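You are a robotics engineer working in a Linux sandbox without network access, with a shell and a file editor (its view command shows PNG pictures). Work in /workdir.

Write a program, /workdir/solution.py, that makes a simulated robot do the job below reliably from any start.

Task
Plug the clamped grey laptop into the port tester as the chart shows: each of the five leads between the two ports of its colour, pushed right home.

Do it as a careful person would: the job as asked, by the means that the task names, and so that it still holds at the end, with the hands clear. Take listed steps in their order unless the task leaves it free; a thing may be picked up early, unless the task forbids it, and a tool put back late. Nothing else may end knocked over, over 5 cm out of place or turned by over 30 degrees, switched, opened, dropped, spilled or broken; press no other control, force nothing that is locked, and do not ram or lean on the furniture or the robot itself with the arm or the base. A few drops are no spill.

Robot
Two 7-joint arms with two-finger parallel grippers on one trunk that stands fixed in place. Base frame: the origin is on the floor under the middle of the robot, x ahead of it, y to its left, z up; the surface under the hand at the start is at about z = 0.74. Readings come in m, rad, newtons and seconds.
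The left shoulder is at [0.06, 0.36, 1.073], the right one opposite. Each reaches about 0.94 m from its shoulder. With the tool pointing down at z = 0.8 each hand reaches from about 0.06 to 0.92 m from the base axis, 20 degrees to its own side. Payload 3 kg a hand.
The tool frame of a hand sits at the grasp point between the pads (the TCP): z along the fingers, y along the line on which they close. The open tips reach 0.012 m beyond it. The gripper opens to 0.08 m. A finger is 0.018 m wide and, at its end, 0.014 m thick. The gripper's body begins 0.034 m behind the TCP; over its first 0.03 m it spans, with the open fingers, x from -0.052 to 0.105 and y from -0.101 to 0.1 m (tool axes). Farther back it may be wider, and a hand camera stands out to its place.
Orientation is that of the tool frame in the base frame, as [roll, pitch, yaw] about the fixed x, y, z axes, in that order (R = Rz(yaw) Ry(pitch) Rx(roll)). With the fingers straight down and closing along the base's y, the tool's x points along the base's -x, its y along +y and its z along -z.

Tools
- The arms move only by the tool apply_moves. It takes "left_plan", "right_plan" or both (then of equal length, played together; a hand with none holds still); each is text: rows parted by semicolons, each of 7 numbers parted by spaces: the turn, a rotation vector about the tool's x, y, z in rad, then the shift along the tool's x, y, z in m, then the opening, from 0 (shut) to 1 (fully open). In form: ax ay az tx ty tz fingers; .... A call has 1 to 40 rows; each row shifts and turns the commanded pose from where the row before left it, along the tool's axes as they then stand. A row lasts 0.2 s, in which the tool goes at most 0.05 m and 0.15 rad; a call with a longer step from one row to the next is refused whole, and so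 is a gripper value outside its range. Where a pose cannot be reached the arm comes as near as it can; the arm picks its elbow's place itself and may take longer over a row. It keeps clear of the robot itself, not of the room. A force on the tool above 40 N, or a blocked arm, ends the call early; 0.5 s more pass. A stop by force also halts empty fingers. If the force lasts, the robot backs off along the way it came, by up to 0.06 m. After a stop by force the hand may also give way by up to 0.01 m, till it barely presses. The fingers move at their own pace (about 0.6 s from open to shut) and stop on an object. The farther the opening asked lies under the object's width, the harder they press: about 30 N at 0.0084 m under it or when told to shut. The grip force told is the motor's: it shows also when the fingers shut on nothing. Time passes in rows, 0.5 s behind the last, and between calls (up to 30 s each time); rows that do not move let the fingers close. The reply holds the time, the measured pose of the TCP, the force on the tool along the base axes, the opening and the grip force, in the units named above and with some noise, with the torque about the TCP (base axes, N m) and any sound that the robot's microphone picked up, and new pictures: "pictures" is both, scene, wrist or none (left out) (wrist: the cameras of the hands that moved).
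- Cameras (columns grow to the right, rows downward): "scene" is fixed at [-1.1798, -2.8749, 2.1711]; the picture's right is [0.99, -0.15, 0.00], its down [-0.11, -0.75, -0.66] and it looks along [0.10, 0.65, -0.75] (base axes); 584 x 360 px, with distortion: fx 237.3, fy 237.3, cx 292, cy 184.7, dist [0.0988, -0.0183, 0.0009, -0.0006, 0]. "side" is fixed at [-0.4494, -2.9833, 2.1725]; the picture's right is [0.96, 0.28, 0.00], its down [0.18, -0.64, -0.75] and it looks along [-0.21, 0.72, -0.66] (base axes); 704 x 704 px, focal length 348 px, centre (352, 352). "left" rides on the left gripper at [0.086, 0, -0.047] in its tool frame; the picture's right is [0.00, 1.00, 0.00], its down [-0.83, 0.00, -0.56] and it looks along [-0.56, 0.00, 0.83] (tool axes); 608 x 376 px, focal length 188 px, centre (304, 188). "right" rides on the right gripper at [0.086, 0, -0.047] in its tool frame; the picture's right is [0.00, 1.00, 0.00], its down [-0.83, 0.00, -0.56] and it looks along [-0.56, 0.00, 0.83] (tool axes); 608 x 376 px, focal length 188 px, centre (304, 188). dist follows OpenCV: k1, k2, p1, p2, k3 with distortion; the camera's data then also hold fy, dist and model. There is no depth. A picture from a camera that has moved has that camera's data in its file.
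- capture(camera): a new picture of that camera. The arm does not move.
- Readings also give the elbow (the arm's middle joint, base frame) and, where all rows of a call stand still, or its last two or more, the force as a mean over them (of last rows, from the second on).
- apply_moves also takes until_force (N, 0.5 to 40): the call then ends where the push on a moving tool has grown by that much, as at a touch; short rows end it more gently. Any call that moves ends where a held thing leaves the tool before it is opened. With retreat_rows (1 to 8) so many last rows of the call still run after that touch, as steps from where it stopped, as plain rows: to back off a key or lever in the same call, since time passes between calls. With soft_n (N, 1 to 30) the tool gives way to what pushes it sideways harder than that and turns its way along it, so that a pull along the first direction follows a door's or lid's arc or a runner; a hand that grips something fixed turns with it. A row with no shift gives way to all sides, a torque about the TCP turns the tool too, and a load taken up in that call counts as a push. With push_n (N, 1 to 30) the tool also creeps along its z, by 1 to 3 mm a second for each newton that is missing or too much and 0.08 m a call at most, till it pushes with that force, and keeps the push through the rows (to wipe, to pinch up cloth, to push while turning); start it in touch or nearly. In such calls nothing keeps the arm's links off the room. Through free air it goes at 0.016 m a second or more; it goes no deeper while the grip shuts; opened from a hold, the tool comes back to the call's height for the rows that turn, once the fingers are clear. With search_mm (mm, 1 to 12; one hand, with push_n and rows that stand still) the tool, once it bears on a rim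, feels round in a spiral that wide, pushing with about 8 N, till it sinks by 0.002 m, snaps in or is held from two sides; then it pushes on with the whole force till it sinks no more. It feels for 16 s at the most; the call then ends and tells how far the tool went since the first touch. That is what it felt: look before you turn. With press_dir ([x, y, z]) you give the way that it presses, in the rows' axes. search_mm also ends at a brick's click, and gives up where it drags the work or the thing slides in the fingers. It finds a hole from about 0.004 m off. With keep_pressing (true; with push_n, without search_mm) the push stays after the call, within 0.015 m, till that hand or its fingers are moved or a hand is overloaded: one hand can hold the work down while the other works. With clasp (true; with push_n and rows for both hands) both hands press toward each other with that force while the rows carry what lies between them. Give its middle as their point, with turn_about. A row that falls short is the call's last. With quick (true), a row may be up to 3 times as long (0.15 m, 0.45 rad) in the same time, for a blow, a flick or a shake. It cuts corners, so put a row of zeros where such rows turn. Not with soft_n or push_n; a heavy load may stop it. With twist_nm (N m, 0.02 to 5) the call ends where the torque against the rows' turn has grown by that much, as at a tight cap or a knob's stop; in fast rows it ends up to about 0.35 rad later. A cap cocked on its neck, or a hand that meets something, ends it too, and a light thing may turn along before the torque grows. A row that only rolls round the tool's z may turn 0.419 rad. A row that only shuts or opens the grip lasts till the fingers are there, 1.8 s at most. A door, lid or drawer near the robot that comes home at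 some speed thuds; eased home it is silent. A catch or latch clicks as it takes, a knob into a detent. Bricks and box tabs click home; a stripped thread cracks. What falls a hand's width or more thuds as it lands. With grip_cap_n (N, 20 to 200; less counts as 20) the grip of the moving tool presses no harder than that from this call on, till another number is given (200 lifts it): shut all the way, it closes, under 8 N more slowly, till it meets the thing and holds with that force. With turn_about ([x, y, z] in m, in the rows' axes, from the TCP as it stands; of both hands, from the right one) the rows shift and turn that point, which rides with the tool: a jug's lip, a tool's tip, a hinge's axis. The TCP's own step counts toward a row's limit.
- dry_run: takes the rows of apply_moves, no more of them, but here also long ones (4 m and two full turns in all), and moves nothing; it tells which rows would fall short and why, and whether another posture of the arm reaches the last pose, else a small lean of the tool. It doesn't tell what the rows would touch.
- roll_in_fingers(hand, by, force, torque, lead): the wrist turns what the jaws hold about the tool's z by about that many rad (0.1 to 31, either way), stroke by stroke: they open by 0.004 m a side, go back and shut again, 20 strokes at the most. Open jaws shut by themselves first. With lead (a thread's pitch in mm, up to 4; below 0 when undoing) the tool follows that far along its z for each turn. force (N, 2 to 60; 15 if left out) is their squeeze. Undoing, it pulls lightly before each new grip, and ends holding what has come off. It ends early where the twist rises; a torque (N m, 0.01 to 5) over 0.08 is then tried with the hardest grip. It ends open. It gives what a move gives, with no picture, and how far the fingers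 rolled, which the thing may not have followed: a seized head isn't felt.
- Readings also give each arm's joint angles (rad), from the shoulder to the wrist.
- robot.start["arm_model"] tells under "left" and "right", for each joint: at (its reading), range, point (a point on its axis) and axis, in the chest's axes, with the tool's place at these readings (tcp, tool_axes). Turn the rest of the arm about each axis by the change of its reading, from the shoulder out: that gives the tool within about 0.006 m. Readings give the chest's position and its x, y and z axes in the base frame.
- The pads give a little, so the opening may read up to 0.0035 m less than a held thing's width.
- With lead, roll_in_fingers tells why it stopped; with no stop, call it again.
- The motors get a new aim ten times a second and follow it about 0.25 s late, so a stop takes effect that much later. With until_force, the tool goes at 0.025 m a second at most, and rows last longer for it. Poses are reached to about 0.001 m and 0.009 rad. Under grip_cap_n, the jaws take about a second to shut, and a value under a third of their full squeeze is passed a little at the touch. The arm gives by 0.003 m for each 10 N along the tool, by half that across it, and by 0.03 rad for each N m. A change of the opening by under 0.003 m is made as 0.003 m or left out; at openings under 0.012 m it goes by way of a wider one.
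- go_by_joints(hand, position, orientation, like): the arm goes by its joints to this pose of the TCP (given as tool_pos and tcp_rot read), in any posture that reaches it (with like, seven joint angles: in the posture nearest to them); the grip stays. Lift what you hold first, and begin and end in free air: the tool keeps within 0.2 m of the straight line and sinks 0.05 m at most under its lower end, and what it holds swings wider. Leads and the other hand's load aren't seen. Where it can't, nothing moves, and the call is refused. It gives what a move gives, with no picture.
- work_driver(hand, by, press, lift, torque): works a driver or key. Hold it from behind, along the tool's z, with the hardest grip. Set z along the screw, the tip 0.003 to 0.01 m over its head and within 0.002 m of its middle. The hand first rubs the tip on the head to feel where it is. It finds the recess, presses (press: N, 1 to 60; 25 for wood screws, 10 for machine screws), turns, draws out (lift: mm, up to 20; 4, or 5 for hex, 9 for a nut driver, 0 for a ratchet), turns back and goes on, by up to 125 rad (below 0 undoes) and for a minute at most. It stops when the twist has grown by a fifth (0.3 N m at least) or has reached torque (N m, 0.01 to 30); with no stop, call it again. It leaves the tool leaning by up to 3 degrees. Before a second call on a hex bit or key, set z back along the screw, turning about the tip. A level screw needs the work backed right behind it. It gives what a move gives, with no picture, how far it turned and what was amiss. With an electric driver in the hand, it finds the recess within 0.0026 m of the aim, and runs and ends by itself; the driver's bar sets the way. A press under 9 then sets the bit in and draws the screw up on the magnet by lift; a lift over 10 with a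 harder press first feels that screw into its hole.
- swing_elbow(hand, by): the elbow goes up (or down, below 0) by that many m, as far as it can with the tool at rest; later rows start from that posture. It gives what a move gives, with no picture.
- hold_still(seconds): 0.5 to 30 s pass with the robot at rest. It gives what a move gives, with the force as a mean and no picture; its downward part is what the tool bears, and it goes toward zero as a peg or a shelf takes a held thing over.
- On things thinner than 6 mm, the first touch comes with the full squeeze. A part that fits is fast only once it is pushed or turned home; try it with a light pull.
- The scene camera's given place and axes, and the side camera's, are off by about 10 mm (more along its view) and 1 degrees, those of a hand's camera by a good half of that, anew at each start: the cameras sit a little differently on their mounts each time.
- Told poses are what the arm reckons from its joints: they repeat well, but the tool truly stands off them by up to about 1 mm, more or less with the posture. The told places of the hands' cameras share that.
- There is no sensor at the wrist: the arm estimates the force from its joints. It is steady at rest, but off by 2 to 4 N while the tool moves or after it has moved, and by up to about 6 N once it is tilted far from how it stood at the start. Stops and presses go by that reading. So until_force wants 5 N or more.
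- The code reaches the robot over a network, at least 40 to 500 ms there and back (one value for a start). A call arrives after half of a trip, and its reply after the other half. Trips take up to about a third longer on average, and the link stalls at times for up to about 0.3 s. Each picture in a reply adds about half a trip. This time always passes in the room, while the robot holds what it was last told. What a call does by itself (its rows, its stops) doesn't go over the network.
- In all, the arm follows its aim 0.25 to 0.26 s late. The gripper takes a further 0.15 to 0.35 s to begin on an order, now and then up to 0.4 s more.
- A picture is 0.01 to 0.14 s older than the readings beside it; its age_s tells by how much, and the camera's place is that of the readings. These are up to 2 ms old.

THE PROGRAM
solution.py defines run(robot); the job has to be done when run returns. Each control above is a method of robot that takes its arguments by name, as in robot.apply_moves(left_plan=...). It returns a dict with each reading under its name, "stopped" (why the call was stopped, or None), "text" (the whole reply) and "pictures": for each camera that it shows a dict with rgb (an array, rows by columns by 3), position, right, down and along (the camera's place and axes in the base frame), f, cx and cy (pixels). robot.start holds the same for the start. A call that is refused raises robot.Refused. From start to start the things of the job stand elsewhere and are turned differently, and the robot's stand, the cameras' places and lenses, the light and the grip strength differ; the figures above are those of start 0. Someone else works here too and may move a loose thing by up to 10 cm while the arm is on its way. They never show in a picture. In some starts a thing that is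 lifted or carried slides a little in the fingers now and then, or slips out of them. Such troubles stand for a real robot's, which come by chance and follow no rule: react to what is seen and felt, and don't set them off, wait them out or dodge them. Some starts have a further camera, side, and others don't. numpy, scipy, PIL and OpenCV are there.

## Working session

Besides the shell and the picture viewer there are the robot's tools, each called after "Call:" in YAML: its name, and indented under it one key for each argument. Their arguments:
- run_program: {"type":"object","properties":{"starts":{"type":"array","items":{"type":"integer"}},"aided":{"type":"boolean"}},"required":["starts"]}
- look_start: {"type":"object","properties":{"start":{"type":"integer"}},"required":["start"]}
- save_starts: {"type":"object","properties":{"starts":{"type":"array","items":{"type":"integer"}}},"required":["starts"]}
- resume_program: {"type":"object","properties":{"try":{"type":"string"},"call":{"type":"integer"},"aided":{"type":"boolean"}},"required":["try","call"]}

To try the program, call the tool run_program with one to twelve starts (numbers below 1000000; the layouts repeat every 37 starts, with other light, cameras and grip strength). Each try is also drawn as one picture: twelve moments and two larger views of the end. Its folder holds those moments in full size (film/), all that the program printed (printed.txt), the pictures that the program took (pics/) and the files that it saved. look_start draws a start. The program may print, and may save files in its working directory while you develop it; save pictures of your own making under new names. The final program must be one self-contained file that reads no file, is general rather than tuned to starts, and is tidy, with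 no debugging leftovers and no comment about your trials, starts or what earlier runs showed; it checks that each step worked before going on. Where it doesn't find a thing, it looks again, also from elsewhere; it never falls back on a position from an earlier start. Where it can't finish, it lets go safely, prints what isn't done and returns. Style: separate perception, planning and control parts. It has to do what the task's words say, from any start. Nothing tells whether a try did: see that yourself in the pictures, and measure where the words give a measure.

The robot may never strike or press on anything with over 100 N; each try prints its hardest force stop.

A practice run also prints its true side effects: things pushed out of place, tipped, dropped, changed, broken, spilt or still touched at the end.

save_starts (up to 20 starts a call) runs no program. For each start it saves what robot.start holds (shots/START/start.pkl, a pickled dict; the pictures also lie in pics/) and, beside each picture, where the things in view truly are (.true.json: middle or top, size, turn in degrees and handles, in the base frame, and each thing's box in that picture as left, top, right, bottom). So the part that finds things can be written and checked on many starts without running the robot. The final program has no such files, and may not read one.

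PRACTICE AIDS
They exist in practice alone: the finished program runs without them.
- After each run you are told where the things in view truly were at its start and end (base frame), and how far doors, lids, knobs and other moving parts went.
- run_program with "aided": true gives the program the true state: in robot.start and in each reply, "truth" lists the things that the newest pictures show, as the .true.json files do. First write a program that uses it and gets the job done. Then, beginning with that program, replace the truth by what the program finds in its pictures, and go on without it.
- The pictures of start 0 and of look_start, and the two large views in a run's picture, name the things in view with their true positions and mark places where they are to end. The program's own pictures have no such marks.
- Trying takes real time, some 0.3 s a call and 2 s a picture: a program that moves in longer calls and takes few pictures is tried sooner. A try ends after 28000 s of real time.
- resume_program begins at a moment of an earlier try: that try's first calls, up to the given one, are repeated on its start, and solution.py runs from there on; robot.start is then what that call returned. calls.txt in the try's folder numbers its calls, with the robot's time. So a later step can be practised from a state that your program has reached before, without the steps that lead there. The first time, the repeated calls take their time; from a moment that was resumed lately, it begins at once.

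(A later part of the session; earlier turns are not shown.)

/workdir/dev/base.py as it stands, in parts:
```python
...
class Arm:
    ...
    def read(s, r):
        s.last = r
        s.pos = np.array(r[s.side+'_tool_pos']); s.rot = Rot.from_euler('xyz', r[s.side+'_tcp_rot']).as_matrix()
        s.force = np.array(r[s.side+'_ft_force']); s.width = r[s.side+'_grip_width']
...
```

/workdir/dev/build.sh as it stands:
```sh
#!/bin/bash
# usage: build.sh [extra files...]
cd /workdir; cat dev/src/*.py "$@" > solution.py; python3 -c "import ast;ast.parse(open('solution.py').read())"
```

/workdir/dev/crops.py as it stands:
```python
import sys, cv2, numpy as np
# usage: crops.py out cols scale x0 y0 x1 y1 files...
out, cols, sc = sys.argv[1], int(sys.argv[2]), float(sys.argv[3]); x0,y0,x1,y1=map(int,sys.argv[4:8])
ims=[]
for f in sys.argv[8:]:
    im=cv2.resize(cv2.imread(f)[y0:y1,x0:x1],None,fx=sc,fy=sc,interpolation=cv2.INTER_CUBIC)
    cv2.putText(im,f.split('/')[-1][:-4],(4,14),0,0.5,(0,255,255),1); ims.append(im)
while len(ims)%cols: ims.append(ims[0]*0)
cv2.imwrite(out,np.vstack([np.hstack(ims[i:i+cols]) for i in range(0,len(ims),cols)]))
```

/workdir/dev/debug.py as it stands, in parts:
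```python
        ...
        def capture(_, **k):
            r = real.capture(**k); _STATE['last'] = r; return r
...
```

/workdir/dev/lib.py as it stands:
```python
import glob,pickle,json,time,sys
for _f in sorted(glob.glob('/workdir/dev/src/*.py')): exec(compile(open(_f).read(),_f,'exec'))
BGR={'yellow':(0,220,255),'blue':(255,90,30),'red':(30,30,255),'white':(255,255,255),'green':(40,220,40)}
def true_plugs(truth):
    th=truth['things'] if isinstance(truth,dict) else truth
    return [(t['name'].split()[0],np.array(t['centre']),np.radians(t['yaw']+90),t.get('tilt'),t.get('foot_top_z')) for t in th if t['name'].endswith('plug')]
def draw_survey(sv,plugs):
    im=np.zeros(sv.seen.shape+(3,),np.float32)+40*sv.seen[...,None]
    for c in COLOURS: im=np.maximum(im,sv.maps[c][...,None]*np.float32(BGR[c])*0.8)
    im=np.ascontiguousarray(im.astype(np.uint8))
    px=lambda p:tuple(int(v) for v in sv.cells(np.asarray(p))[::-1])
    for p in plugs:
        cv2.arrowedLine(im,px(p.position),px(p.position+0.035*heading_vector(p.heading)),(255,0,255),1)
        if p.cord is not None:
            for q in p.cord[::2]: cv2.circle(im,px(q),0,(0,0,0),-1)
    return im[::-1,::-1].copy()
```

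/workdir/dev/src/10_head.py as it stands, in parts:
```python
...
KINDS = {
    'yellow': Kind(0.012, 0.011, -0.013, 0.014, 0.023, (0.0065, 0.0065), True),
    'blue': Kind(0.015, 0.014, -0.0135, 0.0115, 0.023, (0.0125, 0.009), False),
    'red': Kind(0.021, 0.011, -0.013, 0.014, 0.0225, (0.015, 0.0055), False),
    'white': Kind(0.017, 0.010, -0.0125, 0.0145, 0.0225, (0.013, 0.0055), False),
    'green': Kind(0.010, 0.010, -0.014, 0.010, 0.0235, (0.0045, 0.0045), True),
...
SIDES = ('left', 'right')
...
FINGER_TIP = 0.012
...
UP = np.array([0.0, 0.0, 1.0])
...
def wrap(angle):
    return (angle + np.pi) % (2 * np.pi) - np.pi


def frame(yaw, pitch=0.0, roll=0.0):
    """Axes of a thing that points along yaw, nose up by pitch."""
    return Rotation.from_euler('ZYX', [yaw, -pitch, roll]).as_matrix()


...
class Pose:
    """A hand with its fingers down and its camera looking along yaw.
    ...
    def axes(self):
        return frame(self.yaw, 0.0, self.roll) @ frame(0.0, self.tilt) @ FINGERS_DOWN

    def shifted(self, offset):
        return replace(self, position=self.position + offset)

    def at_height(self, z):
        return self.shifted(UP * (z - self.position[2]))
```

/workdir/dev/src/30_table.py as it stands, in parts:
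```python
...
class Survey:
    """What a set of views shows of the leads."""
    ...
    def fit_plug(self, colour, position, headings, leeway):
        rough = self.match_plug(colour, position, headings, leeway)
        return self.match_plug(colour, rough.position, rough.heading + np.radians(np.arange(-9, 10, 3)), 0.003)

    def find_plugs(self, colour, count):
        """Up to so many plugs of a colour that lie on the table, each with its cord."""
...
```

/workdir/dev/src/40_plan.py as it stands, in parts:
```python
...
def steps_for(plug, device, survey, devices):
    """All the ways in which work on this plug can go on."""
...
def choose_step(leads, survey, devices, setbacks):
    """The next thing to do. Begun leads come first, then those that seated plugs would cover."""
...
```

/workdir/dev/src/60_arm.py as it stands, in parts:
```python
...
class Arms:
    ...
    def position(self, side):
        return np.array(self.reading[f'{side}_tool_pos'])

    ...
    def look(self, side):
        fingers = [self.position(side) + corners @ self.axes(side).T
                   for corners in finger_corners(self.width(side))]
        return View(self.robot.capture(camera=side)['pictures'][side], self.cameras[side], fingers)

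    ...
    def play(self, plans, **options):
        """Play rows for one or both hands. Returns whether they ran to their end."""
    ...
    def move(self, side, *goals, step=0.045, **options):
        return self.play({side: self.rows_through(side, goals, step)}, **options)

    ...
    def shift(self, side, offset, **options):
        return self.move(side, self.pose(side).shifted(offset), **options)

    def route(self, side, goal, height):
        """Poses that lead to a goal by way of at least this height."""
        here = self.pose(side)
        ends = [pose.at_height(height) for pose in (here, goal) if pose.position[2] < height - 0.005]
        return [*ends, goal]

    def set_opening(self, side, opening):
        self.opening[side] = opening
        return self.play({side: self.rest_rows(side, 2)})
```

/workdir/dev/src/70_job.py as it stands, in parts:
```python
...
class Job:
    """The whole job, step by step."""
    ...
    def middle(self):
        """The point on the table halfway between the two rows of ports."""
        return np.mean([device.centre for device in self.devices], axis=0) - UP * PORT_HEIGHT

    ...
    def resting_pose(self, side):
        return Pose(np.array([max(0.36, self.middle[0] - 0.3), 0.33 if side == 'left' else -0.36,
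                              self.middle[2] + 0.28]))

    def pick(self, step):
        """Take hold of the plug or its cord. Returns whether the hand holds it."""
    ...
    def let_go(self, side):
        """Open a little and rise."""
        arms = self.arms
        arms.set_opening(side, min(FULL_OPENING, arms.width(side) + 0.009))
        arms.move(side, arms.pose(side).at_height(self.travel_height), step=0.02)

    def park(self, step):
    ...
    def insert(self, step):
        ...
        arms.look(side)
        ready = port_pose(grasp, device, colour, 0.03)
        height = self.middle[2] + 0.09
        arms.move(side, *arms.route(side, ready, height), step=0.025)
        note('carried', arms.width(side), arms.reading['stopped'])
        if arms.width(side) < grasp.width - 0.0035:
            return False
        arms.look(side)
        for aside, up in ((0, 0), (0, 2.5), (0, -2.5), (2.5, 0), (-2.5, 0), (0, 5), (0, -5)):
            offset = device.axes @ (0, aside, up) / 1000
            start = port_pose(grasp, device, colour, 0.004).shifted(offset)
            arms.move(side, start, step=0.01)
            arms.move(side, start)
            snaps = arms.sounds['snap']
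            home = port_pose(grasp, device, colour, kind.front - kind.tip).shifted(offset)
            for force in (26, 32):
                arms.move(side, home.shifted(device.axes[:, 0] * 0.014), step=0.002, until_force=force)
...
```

View /workdir/view/a.png

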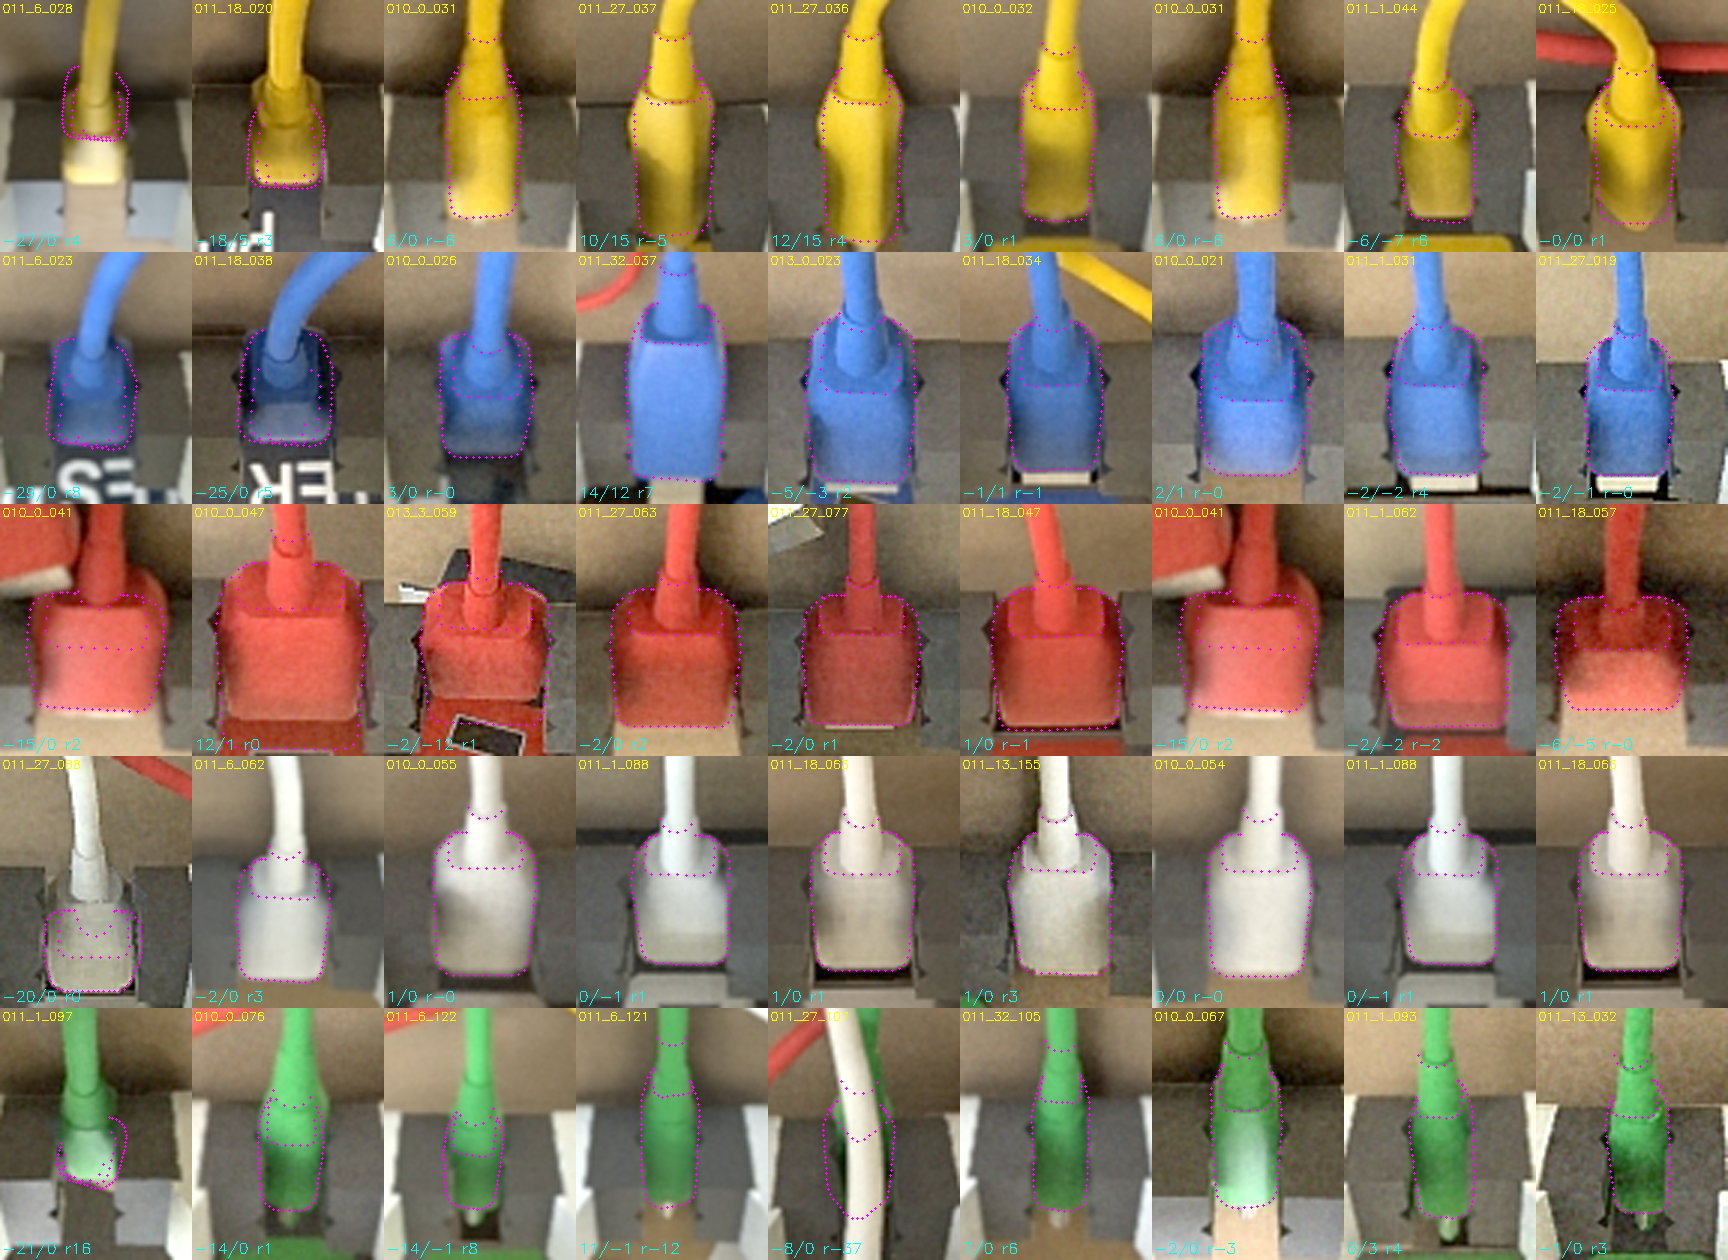

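```bash
cd /workdir; ls runs/011_start1/v*.png | tail -2; ls runs/011_start27/v*.png | tail -2; ls runs/011_start6/v*.png | tail -2; python3 dev/crops.py view/a.png 2 1.5 0 0 608 330 $(ls runs/011_start1/v*.png | tail -2) $(ls runs/011_start27/v*.png | tail -2) $(ls runs/011_start6/v*.png | tail -2)
```

```text
runs/011_start1/v109.png
runs/011_start1/v110.png
runs/011_start27/v110.png
runs/011_start27/v111.png
runs/011_start6/v168.png
runs/011_start6/v169.png
```

View /workdir/view/a.png

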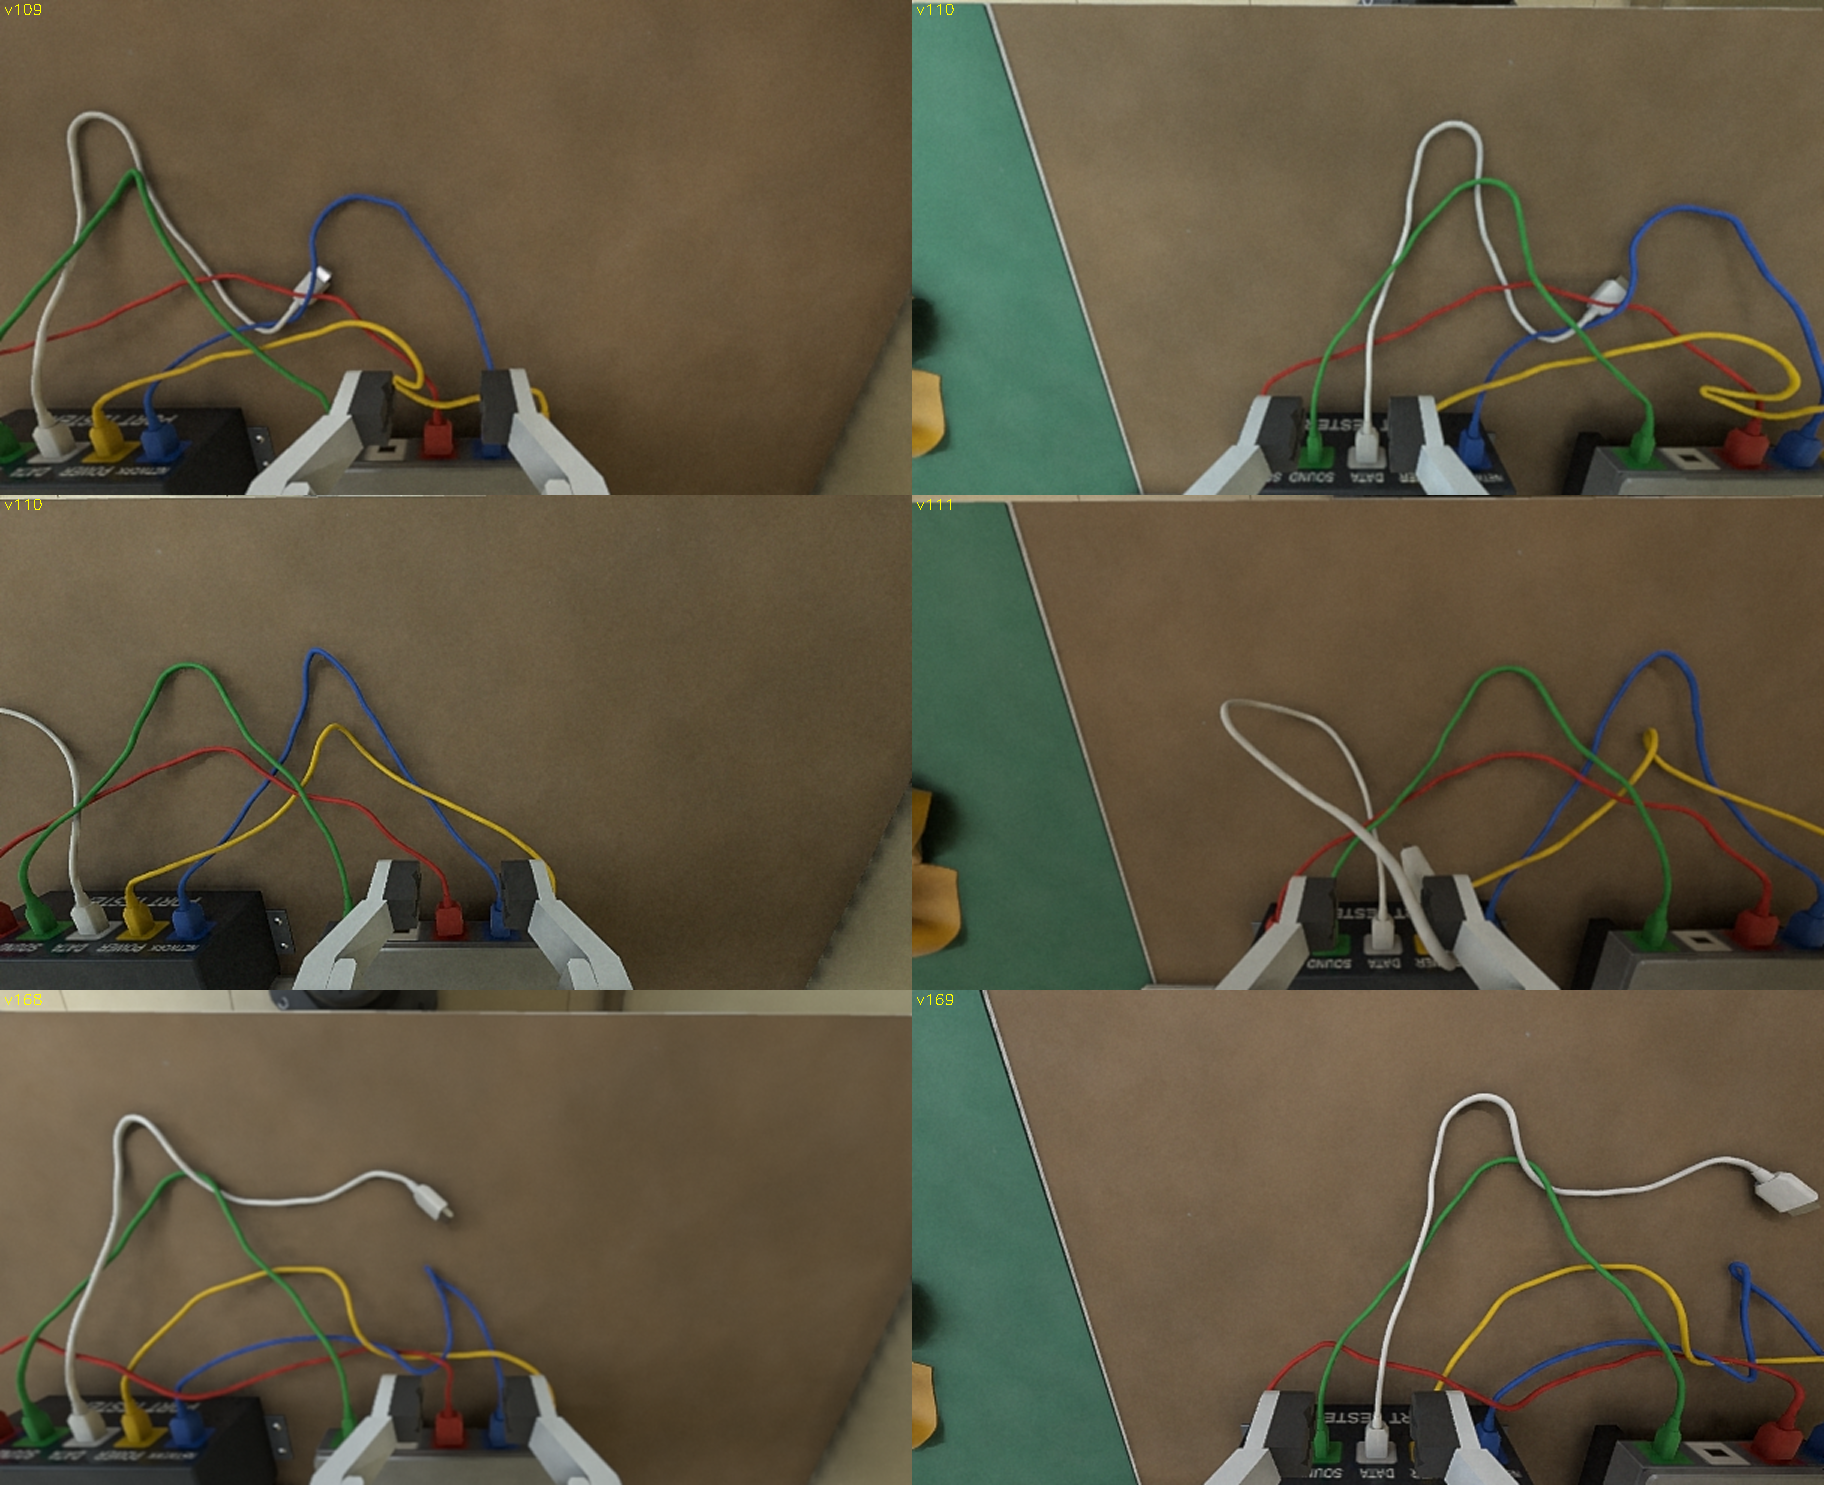

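```bash
cd /workdir; cat > dev/t_roll.py <<'E'
exec(open('/workdir/dev/lib.py').read())
for d in sys.argv[1:]:
    r=pickle.load(open(d+'/rec.pkl','rb')); out={c:'' for c in ('blue','white','red')}; last=None
    V=[v for v in r['views'] if v['caller'] in('survey','<listcomp>')]
    for a,b in zip(V[::2],V[1::2]):
        th={(t['name'],tuple(t['centre'])):t for v in (a,b) for t in (v['truth']['things'] if isinstance(v['truth'],dict) else v['truth'])}.values()
        for c in out:
            s=''
            for t in sorted([t for t in th if t['name'].startswith(c) and t['name'].endswith('plug')],key=lambda t:t['centre'][1]):
                e=np.ptp(t['foot_top_z'])-KINDS[c].height
                s+='S' if t['centre'][2]>0.785 else '.' if e<0.0006 or(c!='blue' and e<0.0025) else 'p' if abs(t['tilt']-90)>3 and e<0.05*abs(np.sin(np.radians(t['tilt']-90)))+.001 else 'R'
            out[c]+=s.ljust(2,'?')+' '
    print(d); [print('  %-5s'%c,o[:130]) for c,o in out.items()]
E
python3 dev/t_roll.py runs/010_start0 runs/011_start* runs/014_*
cat > dev/exp_roll.py <<'E'


def _true_plugs(arms, side, colour):
    arms.look(side); tr = _REC[-1]['truth']; th = tr['things'] if isinstance(tr, dict) else tr
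    return [t for t in th if t['name'].endswith('plug') and t['name'].startswith(colour)]


def _roll(job, side, colour, near, amount):
    arms = job.arms
    arms.opening[side] = 0.0
    arms.move(side, *arms.route(side, Pose(np.r_[near[:2], 0.83]), 0.85))
    plug = Survey([arms.look(side)], job.devices).fit_plug(colour, np.r_[near[:2], 0.747], np.radians(np.arange(0, 360, 15)), 0.015)
    t = min(_true_plugs(arms, side, colour), key=lambda t: np.linalg.norm(np.array(t['centre']) - near))
    c = np.array(t['centre']); yaw = plug.heading if abs(plug.heading) < np.pi / 2 else wrap(plug.heading + np.pi)
    print(colour, 'now', c, 'head', round(np.degrees(plug.heading)), 'q%.2f' % plug.quality, 'trueyaw+90', round(np.degrees(wrap(np.radians(t['yaw'] + 90)))), 'tilt', t['tilt'], 'tall', round(np.ptp(t['foot_top_z']) * 1000), 'pic', len(_REC) - 1, 'next', amount, file=_LOG, flush=True)
    if not amount: return c
    left = frame(yaw)[:, 1]
    start = Pose(np.r_[c[:2], t['foot_top_z'][1] + FINGER_TIP + 0.004] + left * np.sign(amount) * min(0.007, abs(amount) / 4), yaw)
    arms.move(side, start.shifted(UP * 0.02), start, step=0.02)
    arms.move(side, start.shifted(UP * -0.008), step=0.002, until_force=5)
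    arms.shift(side, left * amount, step=0.003, push_n=5)
    print('   z', arms.position(side)[2].round(4), arms.reading['stopped'], file=_LOG)
    arms.shift(side, UP * 0.05, step=0.01)
    return c + left * amount / 2


def _work(self):
    arms = self.arms
    survey = self.survey()
    if self.arms.robot.start['truth'] and any(p.position[0] > self.middle[0] - 0.035 for p in survey.find_plugs('blue', 2)):
        step = choose_step([survey.find_plugs('blue', 2)], survey, self.devices, self.setbacks)
        self.pick(step); self.park(step); self.let_go(step.grasp.side)
        near = step.parking.position
        for a in (0.025, -0.025, -0.025, -0.025, 0.05, 0.05, 0): near = _roll(self, step.grasp.side, 'blue', near, a)
    else:
        arms.move('left', self.resting_pose('left'))
        for colour in ('white', 'blue'):
            near = min(survey.find_plugs(colour, 2), key=lambda p: p.position[0]).position
            for a in (-0.025, -0.025, 0): near = _roll(self, 'right', colour, near, a * np.sign(1))
        for colour in ('white', 'blue'):
            survey = self.survey()
            plug = min(survey.find_plugs(colour, 2), key=lambda p: p.position[0])
            step = min([s for s in steps_for(plug, self.devices[1], survey, self.devices) if s.action == 'insert'], key=lambda s: s.cost)
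            print('insert', self.pick(step) and self.insert(step), file=_LOG); self.let_go(step.grasp.side)
Job.work = _work
Job.resting_pose = lambda self, side: Pose(np.array([0.5, 0.28 if side == 'left' else -0.33, 1.25]))
E
dev/build.sh dev/debug.py dev/exp_roll.py
```

```text
runs/010_start0
  blue  .. .. .. .S SS SS SS SS SS SS SS SS SS SS SS SS 
  white .. .. .. .. .. .. .. .. .. .. .S S. SS SS SS SS 
  red   .. .. .. .. .. .. .. S. SS SS SS SS SS SS SS SS 
runs/011_start1
  blue  .. .. .. Sp SR SS SS SS SS SS SS SS SS SS SS SS SS SS SS SS SS SS SS SS SS SS SS 
  white .. .. .. .. .. .. .. .. .. .R .R .R .R .R .R .R .R .R .SS .pp .R SR Sp SR SR SR SR 
  red   .. .. .. .. .. .. p. .. .. .. .. .. R. .. S. .? .? p? .? .? S? SS S? S? S? S? S? 
runs/011_start13
  blue  .. RR RR RR RR RR RR RR RR RR RR RR RR RR RR RR RR RR RR RR RR RR RR RR RR RR RR RR RR RR RR RR RR RR RR RR RR RR RR RR RR RR RR R
  white .. .. .. .. .. .. .. .. .. .. .. .. .. .. .. .. .. .. .. .. .. .. .. .. .. .. .. .. .. .. .. .. .. .. .. .. .. .. .. .. .. .S SS S
  red   .. .. .. .. .. .. .. .. .. .. Rp Rp Rp .. .. .. .. .. .. .. .. .. .. .. .. .. .. .. .. .. .. .. .. .. .. .R .R .R .. .. .. .. .. .
runs/011_start18
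  blue  .. .. .. .. .. .S SS SS SS SS SS SS SS SS SS SS SS SS 
  white .. .. .. .. .. .. .. .. .. .. .. .. .S .S SS SS SS SS 
  red   .. .. .. .. .. .. .. .. .S pS pS SS S? S? SS S? S? SS 
runs/011_start27
  blue  .. R. .S .S SS SS SS SS SS SS SS SS SS SS SS SS SS SS SS SS SS SS SS SS SS SS 
  white .. .. .. .. .. .. .. .. .. .. .. .. .. .. .. .. .. .. S. SR SR SSS SSS SSS SSS SS 
  red   .. .. .. .. .. .. .. .. .. .. .. .. .. S. S. S. S. SS SS SS SS SS SS SS SS SS 
runs/011_start32
  blue  .. RR RR RR RR RR RR RR pp pp pp pR pR pR pR pR pR RR pR RR pR pR pR pR pR pR RR RR RR RR RR RR RR pR RR RR RR RR RR pR pR pR pR R
  white .. .. .. .. .. .. .. .. .. .. .. .. .. .. .. .. .. .. .. .. .. .. .. .. .. .. .. .. .. .. .. .. .. .. .. .. .. .. .. .. .. .. .. .
  red   .. .. .. .. .. .. .. .. .. .. .. .. .. .. .. .. .. .. .. .. .. .. .. .. .. .. .. .. .. .. .. .. .. .. .R .R .. .. .. .. .. .. .. .
runs/011_start6
  blue  .. .. .S SS SS SS SS SS SS SS SS SS SS SS SS SS SS SS SS SS SS SS SS SS SS SS SS SS SS SS SS SS SS SS SS SS SS SS SS SS SS SS SS S
  white .. .. .. .. .. .. .. .. .. .. .. .S SR SR SR SR SR SR SR SR SR SR SR SR SR SR SR SR SR SR SR SR SR SR SR SR SR SR SR SR SR SR SR S
  red   .. .. .. .. .. .. .. .. .. S. SS SS SS SS SS SS SS SS SS SS SS SS SS SS SS SS SS SS SS SS SS SS SS SS SS SS SS SS SS SS SS SS SS S
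runs/014_start0
  blue  .. .. .S pS pS pS pS .S pS 
  white .. .. .. .. .S .S .S .S .S 
  red   .. .. .. .. .. .. .. .. .S 
runs/014_start3
  blue  .. .S .S .S .S .S .S .S 
  white .. .. .. .. .. .R .R .R 
  red   .. .. .. .. .. .. .. S. 
```

Call:
run_program:
  starts: [13,0]
  aided: true

```text
start 13: the program ran to its end; ended at 122 s after 78 calls; force stops 3, the hardest at 45 N; side effects: none; picture: runs/015_start13/film.png
truly, at the start (base frame, m): yellow power lead middle [0.581, 0.169, 0.743]; yellow power plug middle [0.662, 0.053, 0.745], turned -153.0 degrees; yellow power plug middle [0.628, 0.036, 0.745], turned -153.0 degrees; blue network lead middle [0.694, -0.125, 0.794]; blue network plug middle [0.683, -0.014, 0.747], turned 29.0 degrees; blue network plug middle [0.65, -0.032, 0.747], turned 29.0 degrees; red screen lead middle [0.452, 0.191, 0.743]; red screen plug middle [0.513, 0.065, 0.745], turned -162.0 degrees; red screen plug middle [0.476, 0.053, 0.745], turned -162.0 degrees; white data lead middle [0.547, -0.3, 0.743]; white data plug middle [0.492, -0.171, 0.745], turned 31.0 degrees; white data plug middle [0.459, -0.19, 0.745], turned 31.0 degrees; green sound lead middle [0.494, 0.133, 0.744]; green sound plug middle [0.564, 0.011, 0.745], turned -157.0 degrees; green sound plug middle [0.529, -0.004, 0.745], turned -157.0 degrees; port test chart middle [0.885, -0.235, 0.873], turned -91.0 degrees
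truly, at the end (base frame, m): yellow power lead middle [0.581, 0.169, 0.743]; yellow power plug middle [0.662, 0.053, 0.745], turned -153.0 degrees; yellow power plug middle [0.628, 0.036, 0.745], turned -153.0 degrees; blue network lead middle [0.587, -0.139, 0.748]; blue network plug middle [0.693, -0.005, 0.749], turned -24.0 degrees; blue network plug middle [0.562, -0.033, 0.749], turned 10.0 degrees; red screen lead middle [0.452, 0.191, 0.743]; red screen plug middle [0.513, 0.065, 0.745], turned -162.0 degrees; red screen plug middle [0.476, 0.053, 0.745], turned -162.0 degrees; white data lead middle [0.547, -0.3, 0.743]; white data plug middle [0.492, -0.171, 0.745], turned 31.0 degrees; white data plug middle [0.459, -0.19, 0.745], turned 31.0 degrees; green sound lead middle [0.493, 0.135, 0.744]; green sound plug middle [0.564, 0.011, 0.745], turned -157.0 degrees; green sound plug middle [0.526, -0.002, 0.745], turned -153.0 degrees; port test chart middle [0.885, -0.235, 0.873], turned -91.0 degrees
Not done: ['yellow', 'yellow', 'blue', 'blue', 'red', 'red', 'white', 'white', 'green', 'green']

start 0: the program ran to its end; ended at 168 s after 92 calls; force stops 2, the hardest at 40 N; side effects: none; picture: runs/015_start0/film.png
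truly, at the start (base frame, m): yellow power lead middle [0.622, 0.183, 0.743]; yellow power plug middle [0.666, 0.049, 0.745], turned -170.0 degrees; yellow power plug middle [0.628, 0.042, 0.745], turned -170.0 degrees; blue network lead middle [0.669, -0.258, 0.743]; blue network plug middle [0.671, -0.115, 0.747], turned 7.0 degrees; blue network plug middle [0.633, -0.12, 0.747], turned 7.0 degrees; red screen lead middle [0.514, 0.058, 0.743]; red screen plug middle [0.529, -0.08, 0.745], turned -180.0 degrees; red screen plug middle [0.491, -0.08, 0.745], turned -180.0 degrees; white data lead middle [0.449, -0.322, 0.743]; white data plug middle [0.498, -0.19, 0.745], turned -12.0 degrees; white data plug middle [0.461, -0.182, 0.745], turned -12.0 degrees; green sound lead middle [0.533, 0.234, 0.742]; green sound plug middle [0.495, 0.096, 0.745], turned 157.0 degrees; green sound plug middle [0.46, 0.111, 0.745], turned 157.0 degrees
truly, at the end (base frame, m): yellow power lead middle [0.622, 0.183, 0.743]; yellow power plug middle [0.666, 0.049, 0.745], turned -170.0 degrees; yellow power plug middle [0.628, 0.042, 0.745], turned -170.0 degrees; blue network lead middle [0.623, -0.198, 0.754]; blue network plug middle [0.671, -0.115, 0.747], turned 8.0 degrees; blue network plug middle [0.716, -0.096, 0.792], turned -90.0 degrees; red screen lead middle [0.514, 0.058, 0.743]; red screen plug middle [0.529, -0.08, 0.745], turned -180.0 degrees; red screen plug middle [0.491, -0.08, 0.745], turned -180.0 degrees; white data lead middle [0.609, -0.287, 0.771]; white data plug middle [0.556, -0.19, 0.749], turned 167.0 degrees; white data plug middle [0.713, -0.18, 0.791], turned -89.0 degrees; green sound lead middle [0.533, 0.234, 0.742]; green sound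 plug middle [0.495, 0.096, 0.745], turned 157.0 degrees; green sound plug middle [0.46, 0.111, 0.745], turned 157.0 degrees; port test chart middle [0.947, -0.225, 0.873], turned -90.0 degrees
Not done: ['yellow', 'yellow', 'blue', 'red', 'red', 'white', 'green', 'green']
```

```bash
cd /workdir; for d in runs/015_start13 runs/015_start0; do echo == $d; grep -vE "calibrated|opening|down" $d/log.txt | cut -c1-150; done
```

```text
== runs/015_start13
  26.2 close up 0.973 [2.3 0.1 0] -0.05236
  31.7 grip 0.0144 [0.4 0.4 1.4]
blue now [ 0.583 -0.053  0.75 ] head 27 q0.92 trueyaw+90 50 tilt 98 tall 25 pic 16 next 0.025
   z 0.7631 None
blue now [ 0.585 -0.048  0.749] head 30 q0.95 trueyaw+90 101 tilt 99 tall 22 pic 18 next -0.025
   z 0.7658 None
blue now [ 0.578 -0.036  0.749] head -114 q0.55 trueyaw+90 92 tilt 99 tall 24 pic 20 next -0.025
   z 0.7762 stopped in row 9 (right hand): the force on the tool passed its limit at 45 N (the readings are from after the stop); the commanded pose i
blue now [ 0.578 -0.036  0.749] head 42 q0.93 trueyaw+90 92 tilt 99 tall 24 pic 22 next -0.025
   z 0.7694 None
blue now [ 0.578 -0.034  0.749] head 45 q0.94 trueyaw+90 97 tilt 99 tall 24 pic 24 next 0.05
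   z 0.7615 None
blue now [ 0.575 -0.029  0.75 ] head -93 q0.59 trueyaw+90 85 tilt 99 tall 25 pic 26 next 0.05
   z 0.7697 stopped in row 7 (right hand): the force on the tool passed its limit at 40 N (the readings are from after the stop); the commanded pose i
blue now [ 0.562 -0.033  0.749] head 45 q0.95 trueyaw+90 100 tilt 99 tall 24 pic 28 next 0
== runs/015_start0
white now [ 0.461 -0.182  0.745] head 78 q0.91 trueyaw+90 78 tilt 90 tall 10 pic 15 next -0.025
   z 0.7623 None
white now [ 0.466 -0.183  0.745] head 75 q0.91 trueyaw+90 75 tilt 90 tall 10 pic 17 next -0.025
   z 0.7625 stopped in row 9 (right hand): the force on the tool passed its limit at 40 N (the readings are from after the stop); the commanded pose i
white now [ 0.469 -0.183  0.745] head 72 q0.90 trueyaw+90 74 tilt 90 tall 10 pic 19 next 0
blue now [ 0.633 -0.12   0.747] head 96 q0.98 trueyaw+90 97 tilt 90 tall 14 pic 21 next -0.025
   z 0.7662 None
blue now [ 0.634 -0.12   0.747] head 93 q0.98 trueyaw+90 95 tilt 90 tall 14 pic 23 next -0.025
   z 0.7632 None
blue now [ 0.634 -0.119  0.747] head 93 q0.98 trueyaw+90 94 tilt 90 tall 14 pic 25 next 0
 108.5 close up 0.9039 [1 -0.3 0] -0.05236
 115.0 grip 0.016 [0.2 -0.2 5.5]
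 119.4 carried 0.0158 None
 125.7 push 0 0 [-2.8 0.7 -1.7] None 0.0158 stop 11 
 128.5 push 0 0 [4.5 0.3 -1.4] snap 0.0158 None
insert True
 141.2 close up 0.9835 [-0.1 1 0] 0
 147.7 grip 0.0142 [0.7 -0.4 0.7]
 153.1 carried 0.0142 None
 160.3 push 0 0 [2.7 0.2 0.6] snap 0.0142 stop 15 
insert True
```

```bash
cd /workdir; cat > dev/exp_turn.py <<'E'


def _true(arms, side, colour):
    arms.look(side); tr = _REC[-1]['truth']; th = tr['things'] if isinstance(tr, dict) else tr
    t = min([t for t in th if t['name'].endswith('plug') and t['name'].startswith(colour)], key=lambda t: np.linalg.norm(np.array(t['centre']) - arms.position(side)))
    return 'pic %d off %s yaw %d tilt %d' % (len(_REC) - 1, ((np.array(t['centre']) - arms.position(side)) @ arms.axes(side) * 1000).round(1), t['yaw'], t['tilt'])


def _say(arms, tag, side, goal=None):
    r = arms.reading
    print('  %.0f' % r['t'], tag, '' if goal is None else ((arms.position(side) - goal.position) * 1000).round(1), 'F', np.round(r['left_ft_force']), np.round(r['right_ft_force']), 'w', r['left_grip_width'], r['right_grip_width'],
          'elb %.2f %.2f' % (r['left_elbow'][1], r['right_elbow'][1]), 'j7 %.1f %.1f' % (r['left_joint angles'][6], r['right_joint angles'][6]), (r['stopped'] or '')[:100], file=_LOG, flush=True)


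def _spin(arms, side, angle):
    n = int(abs(angle) / 0.25) + 1
    arms.play({side: [[0, 0, angle / n, 0, 0, 0, arms.opening[side]]] * n})


def _turn(job, step, angle):
    arms, grasp, colour = job.arms, step.grasp, step.plug.colour
    side, kind = grasp.side, KINDS[colour]
    helper, = set(SIDES) - {side}
    yaw = -np.pi / 2 if side == 'left' else np.pi / 2
    spot = job.middle + (-0.17, 0, 0.10)
    plug_axes = frame(yaw, 0.7)
    pose = Pose(spot - plug_axes @ grasp.to_plug, yaw, 0.7 + grasp.pose.tilt)
    axis = plug_axes[:, 0]
    take = Pose(spot + axis * (kind.tip - 0.0065 + FINGER_TIP), -yaw, np.pi / 2 - 0.7)
    arms.opening[helper] = 0.03
    arms.move(side, arms.pose(side).at_height(spot[2]), pose, step=0.025); _say(arms, 'present', side, pose)
    arms.move(helper, take.shifted(axis * 0.10), take.shifted(axis * 0.03)); _say(arms, 'near', helper, take.shifted(axis * 0.03))
    arms.look(helper)
    for part in range(round(abs(angle) / (np.pi / 2))):
        arms.move(helper, take, step=0.005, until_force=8); _say(arms, 'take', helper, take)
        arms.set_opening(helper, 0.0); _say(arms, 'shut', helper, take)
        arms.set_opening(side, 0.032); _say(arms, 'loose', side, pose)
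        _spin(arms, helper, np.sign(angle) * np.pi / 2); _say(arms, 'spun', helper, take)
        arms.robot.capture(camera='scene')
        arms.set_opening(side, 0.0); _say(arms, 'regrip', side, pose)
        arms.set_opening(helper, 0.03)
        arms.shift(helper, axis * 0.03, step=0.01)
        _spin(arms, helper, -np.sign(angle) * np.pi / 2)
        print('  ', _true(arms, side, colour), file=_LOG)
    arms.move(helper, take.shifted(axis * 0.10), job.resting_pose(helper))


_insert0 = Job.insert
def _insert(self, step):
    print(step.plug.colour, _true(self.arms, step.grasp.side, step.plug.colour), file=_LOG)
    _turn(self, step, np.pi * (1 if len(_DONE) % 2 else -1))
    _DONE.add(step.plug.colour)
    return _insert0(self, step)
_DONE = set()
Job.insert = _insert
Job.missing = lambda self: [(c, d) for c in ('blue', 'white', 'red') for d in self.devices if c not in _DONE]
Job.resting_pose = lambda self, side: Pose(np.array([0.5, 0.28 if side == 'left' else -0.33, 1.25]))
Job.MAX_STEPS = 6
E
sed -i 's/for aside, up in ((0, 0), (0, 2.5), (0, -2.5), (2.5, 0), (-2.5, 0), (0, 5), (0, -5)):/for aside, up in ((0, 1.2), (0, 3.5), (0, -1)):/' dev/src/70_job.py
dev/build.sh dev/debug.py dev/exp_turn.py
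```

```text
(no output)
```

Call:
run_program:
  starts: [6,0]
  aided: true

```text
start 6: the program ran to its end; ended at 173 s after 118 calls; force stops 0; side effects: none; picture: runs/016_start6/film.png
truly, at the start (base frame, m): yellow power lead middle [0.763, 0.239, 0.743]; yellow power plug middle [0.704, 0.111, 0.745], turned 147.0 degrees; yellow power plug middle [0.672, 0.132, 0.745], turned 147.0 degrees; blue network lead middle [0.741, -0.183, 0.743]; blue network plug middle [0.729, -0.041, 0.747], turned 13.0 degrees; blue network plug middle [0.692, -0.049, 0.747], turned 13.0 degrees; red screen lead middle [0.634, 0.234, 0.743]; red screen plug middle [0.61, 0.096, 0.745], turned 163.0 degrees; red screen plug middle [0.574, 0.107, 0.745], turned 163.0 degrees; white data lead middle [0.565, -0.172, 0.743]; white data plug middle [0.572, -0.031, 0.745], turned 5.0 degrees; white data plug middle [0.534, -0.034, 0.745], turned 5.0 degrees; green sound lead middle [0.491, 0.339, 0.742]; green sound plug middle [0.53, 0.201, 0.745], turned -172.0 degrees; green sound plug middle [0.492, 0.196, 0.745], turned -172.0 degrees
truly, at the end (base frame, m): yellow power lead middle [0.763, 0.239, 0.743]; yellow power plug middle [0.704, 0.111, 0.745], turned 147.0 degrees; yellow power plug middle [0.672, 0.132, 0.745], turned 147.0 degrees; blue network lead middle [0.644, 0.146, 0.756]; blue network plug middle [0.734, -0.039, 0.747], turned -118.0 degrees; blue network plug middle [0.766, 0.318, 0.792], turned 90.0 degrees; red screen lead middle [0.638, 0.241, 0.743]; red screen plug middle [0.61, 0.096, 0.745], turned 163.0 degrees; red screen plug middle [0.593, 0.118, 0.746], turned 170.0 degrees; white data lead middle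 [0.649, -0.084, 0.755]; white data plug middle [0.763, -0.03, 0.793], turned 90.0 degrees; white data plug middle [0.491, -0.036, 0.745], turned -101.0 degrees; green sound lead middle [0.491, 0.339, 0.742]; green sound plug middle [0.53, 0.201, 0.745], turned -172.0 degrees; green sound plug middle [0.492, 0.196, 0.745], turned -172.0 degrees; port test chart middle [0.997, -0.116, 0.873], turned -91.0 degrees
Not done: ['red', 'red']

start 0: the program ran to its end; ended at 345 s after 182 calls; force stops 0; side effects: none; picture: runs/016_start0/film.png
truly, at the start (base frame, m): yellow power lead middle [0.622, 0.183, 0.743]; yellow power plug middle [0.666, 0.049, 0.745], turned -170.0 degrees; yellow power plug middle [0.628, 0.042, 0.745], turned -170.0 degrees; blue network lead middle [0.669, -0.258, 0.743]; blue network plug middle [0.671, -0.115, 0.747], turned 7.0 degrees; blue network plug middle [0.633, -0.12, 0.747], turned 7.0 degrees; red screen lead middle [0.514, 0.058, 0.743]; red screen plug middle [0.529, -0.08, 0.745], turned -180.0 degrees; red screen plug middle [0.491, -0.08, 0.745], turned -180.0 degrees; white data lead middle [0.449, -0.322, 0.743]; white data plug middle [0.498, -0.19, 0.745], turned -12.0 degrees; white data plug middle [0.461, -0.182, 0.745], turned -12.0 degrees; green sound lead middle [0.533, 0.234, 0.742]; green sound plug middle [0.495, 0.096, 0.745], turned 157.0 degrees; green sound plug middle [0.46, 0.111, 0.745], turned 157.0 degrees
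truly, at the end (base frame, m): yellow power lead middle [0.622, 0.183, 0.743]; yellow power plug middle [0.666, 0.049, 0.745], turned -170.0 degrees; yellow power plug middle [0.63, 0.042, 0.746], turned -168.0 degrees; blue network lead middle [0.622, 0.079, 0.766]; blue network plug middle [0.679, -0.113, 0.747], turned -160.0 degrees; blue network plug middle [0.716, 0.168, 0.792], turned 89.0 degrees; red screen lead middle [0.533, 0.071, 0.762]; red screen plug middle [0.713, 0.126, 0.792], turned 90.0 degrees; red screen plug middle [0.486, -0.092, 0.745], turned -149.0 degrees; white data lead middle [0.57, -0.232, 0.765]; white data plug middle [0.713, -0.179, 0.792], turned 90.0 degrees; white data plug middle [0.452, -0.175, 0.745], turned 10.0 degrees; green sound lead middle [0.532, 0.234, 0.742]; green sound plug middle [0.495, 0.096, 0.745], turned 157.0 degrees; green sound plug middle [0.449, 0.117, 0.745], turned 147.0 degrees; port test chart middle [0.947, -0.225, 0.873], turned -90.0 degrees
Done.
```

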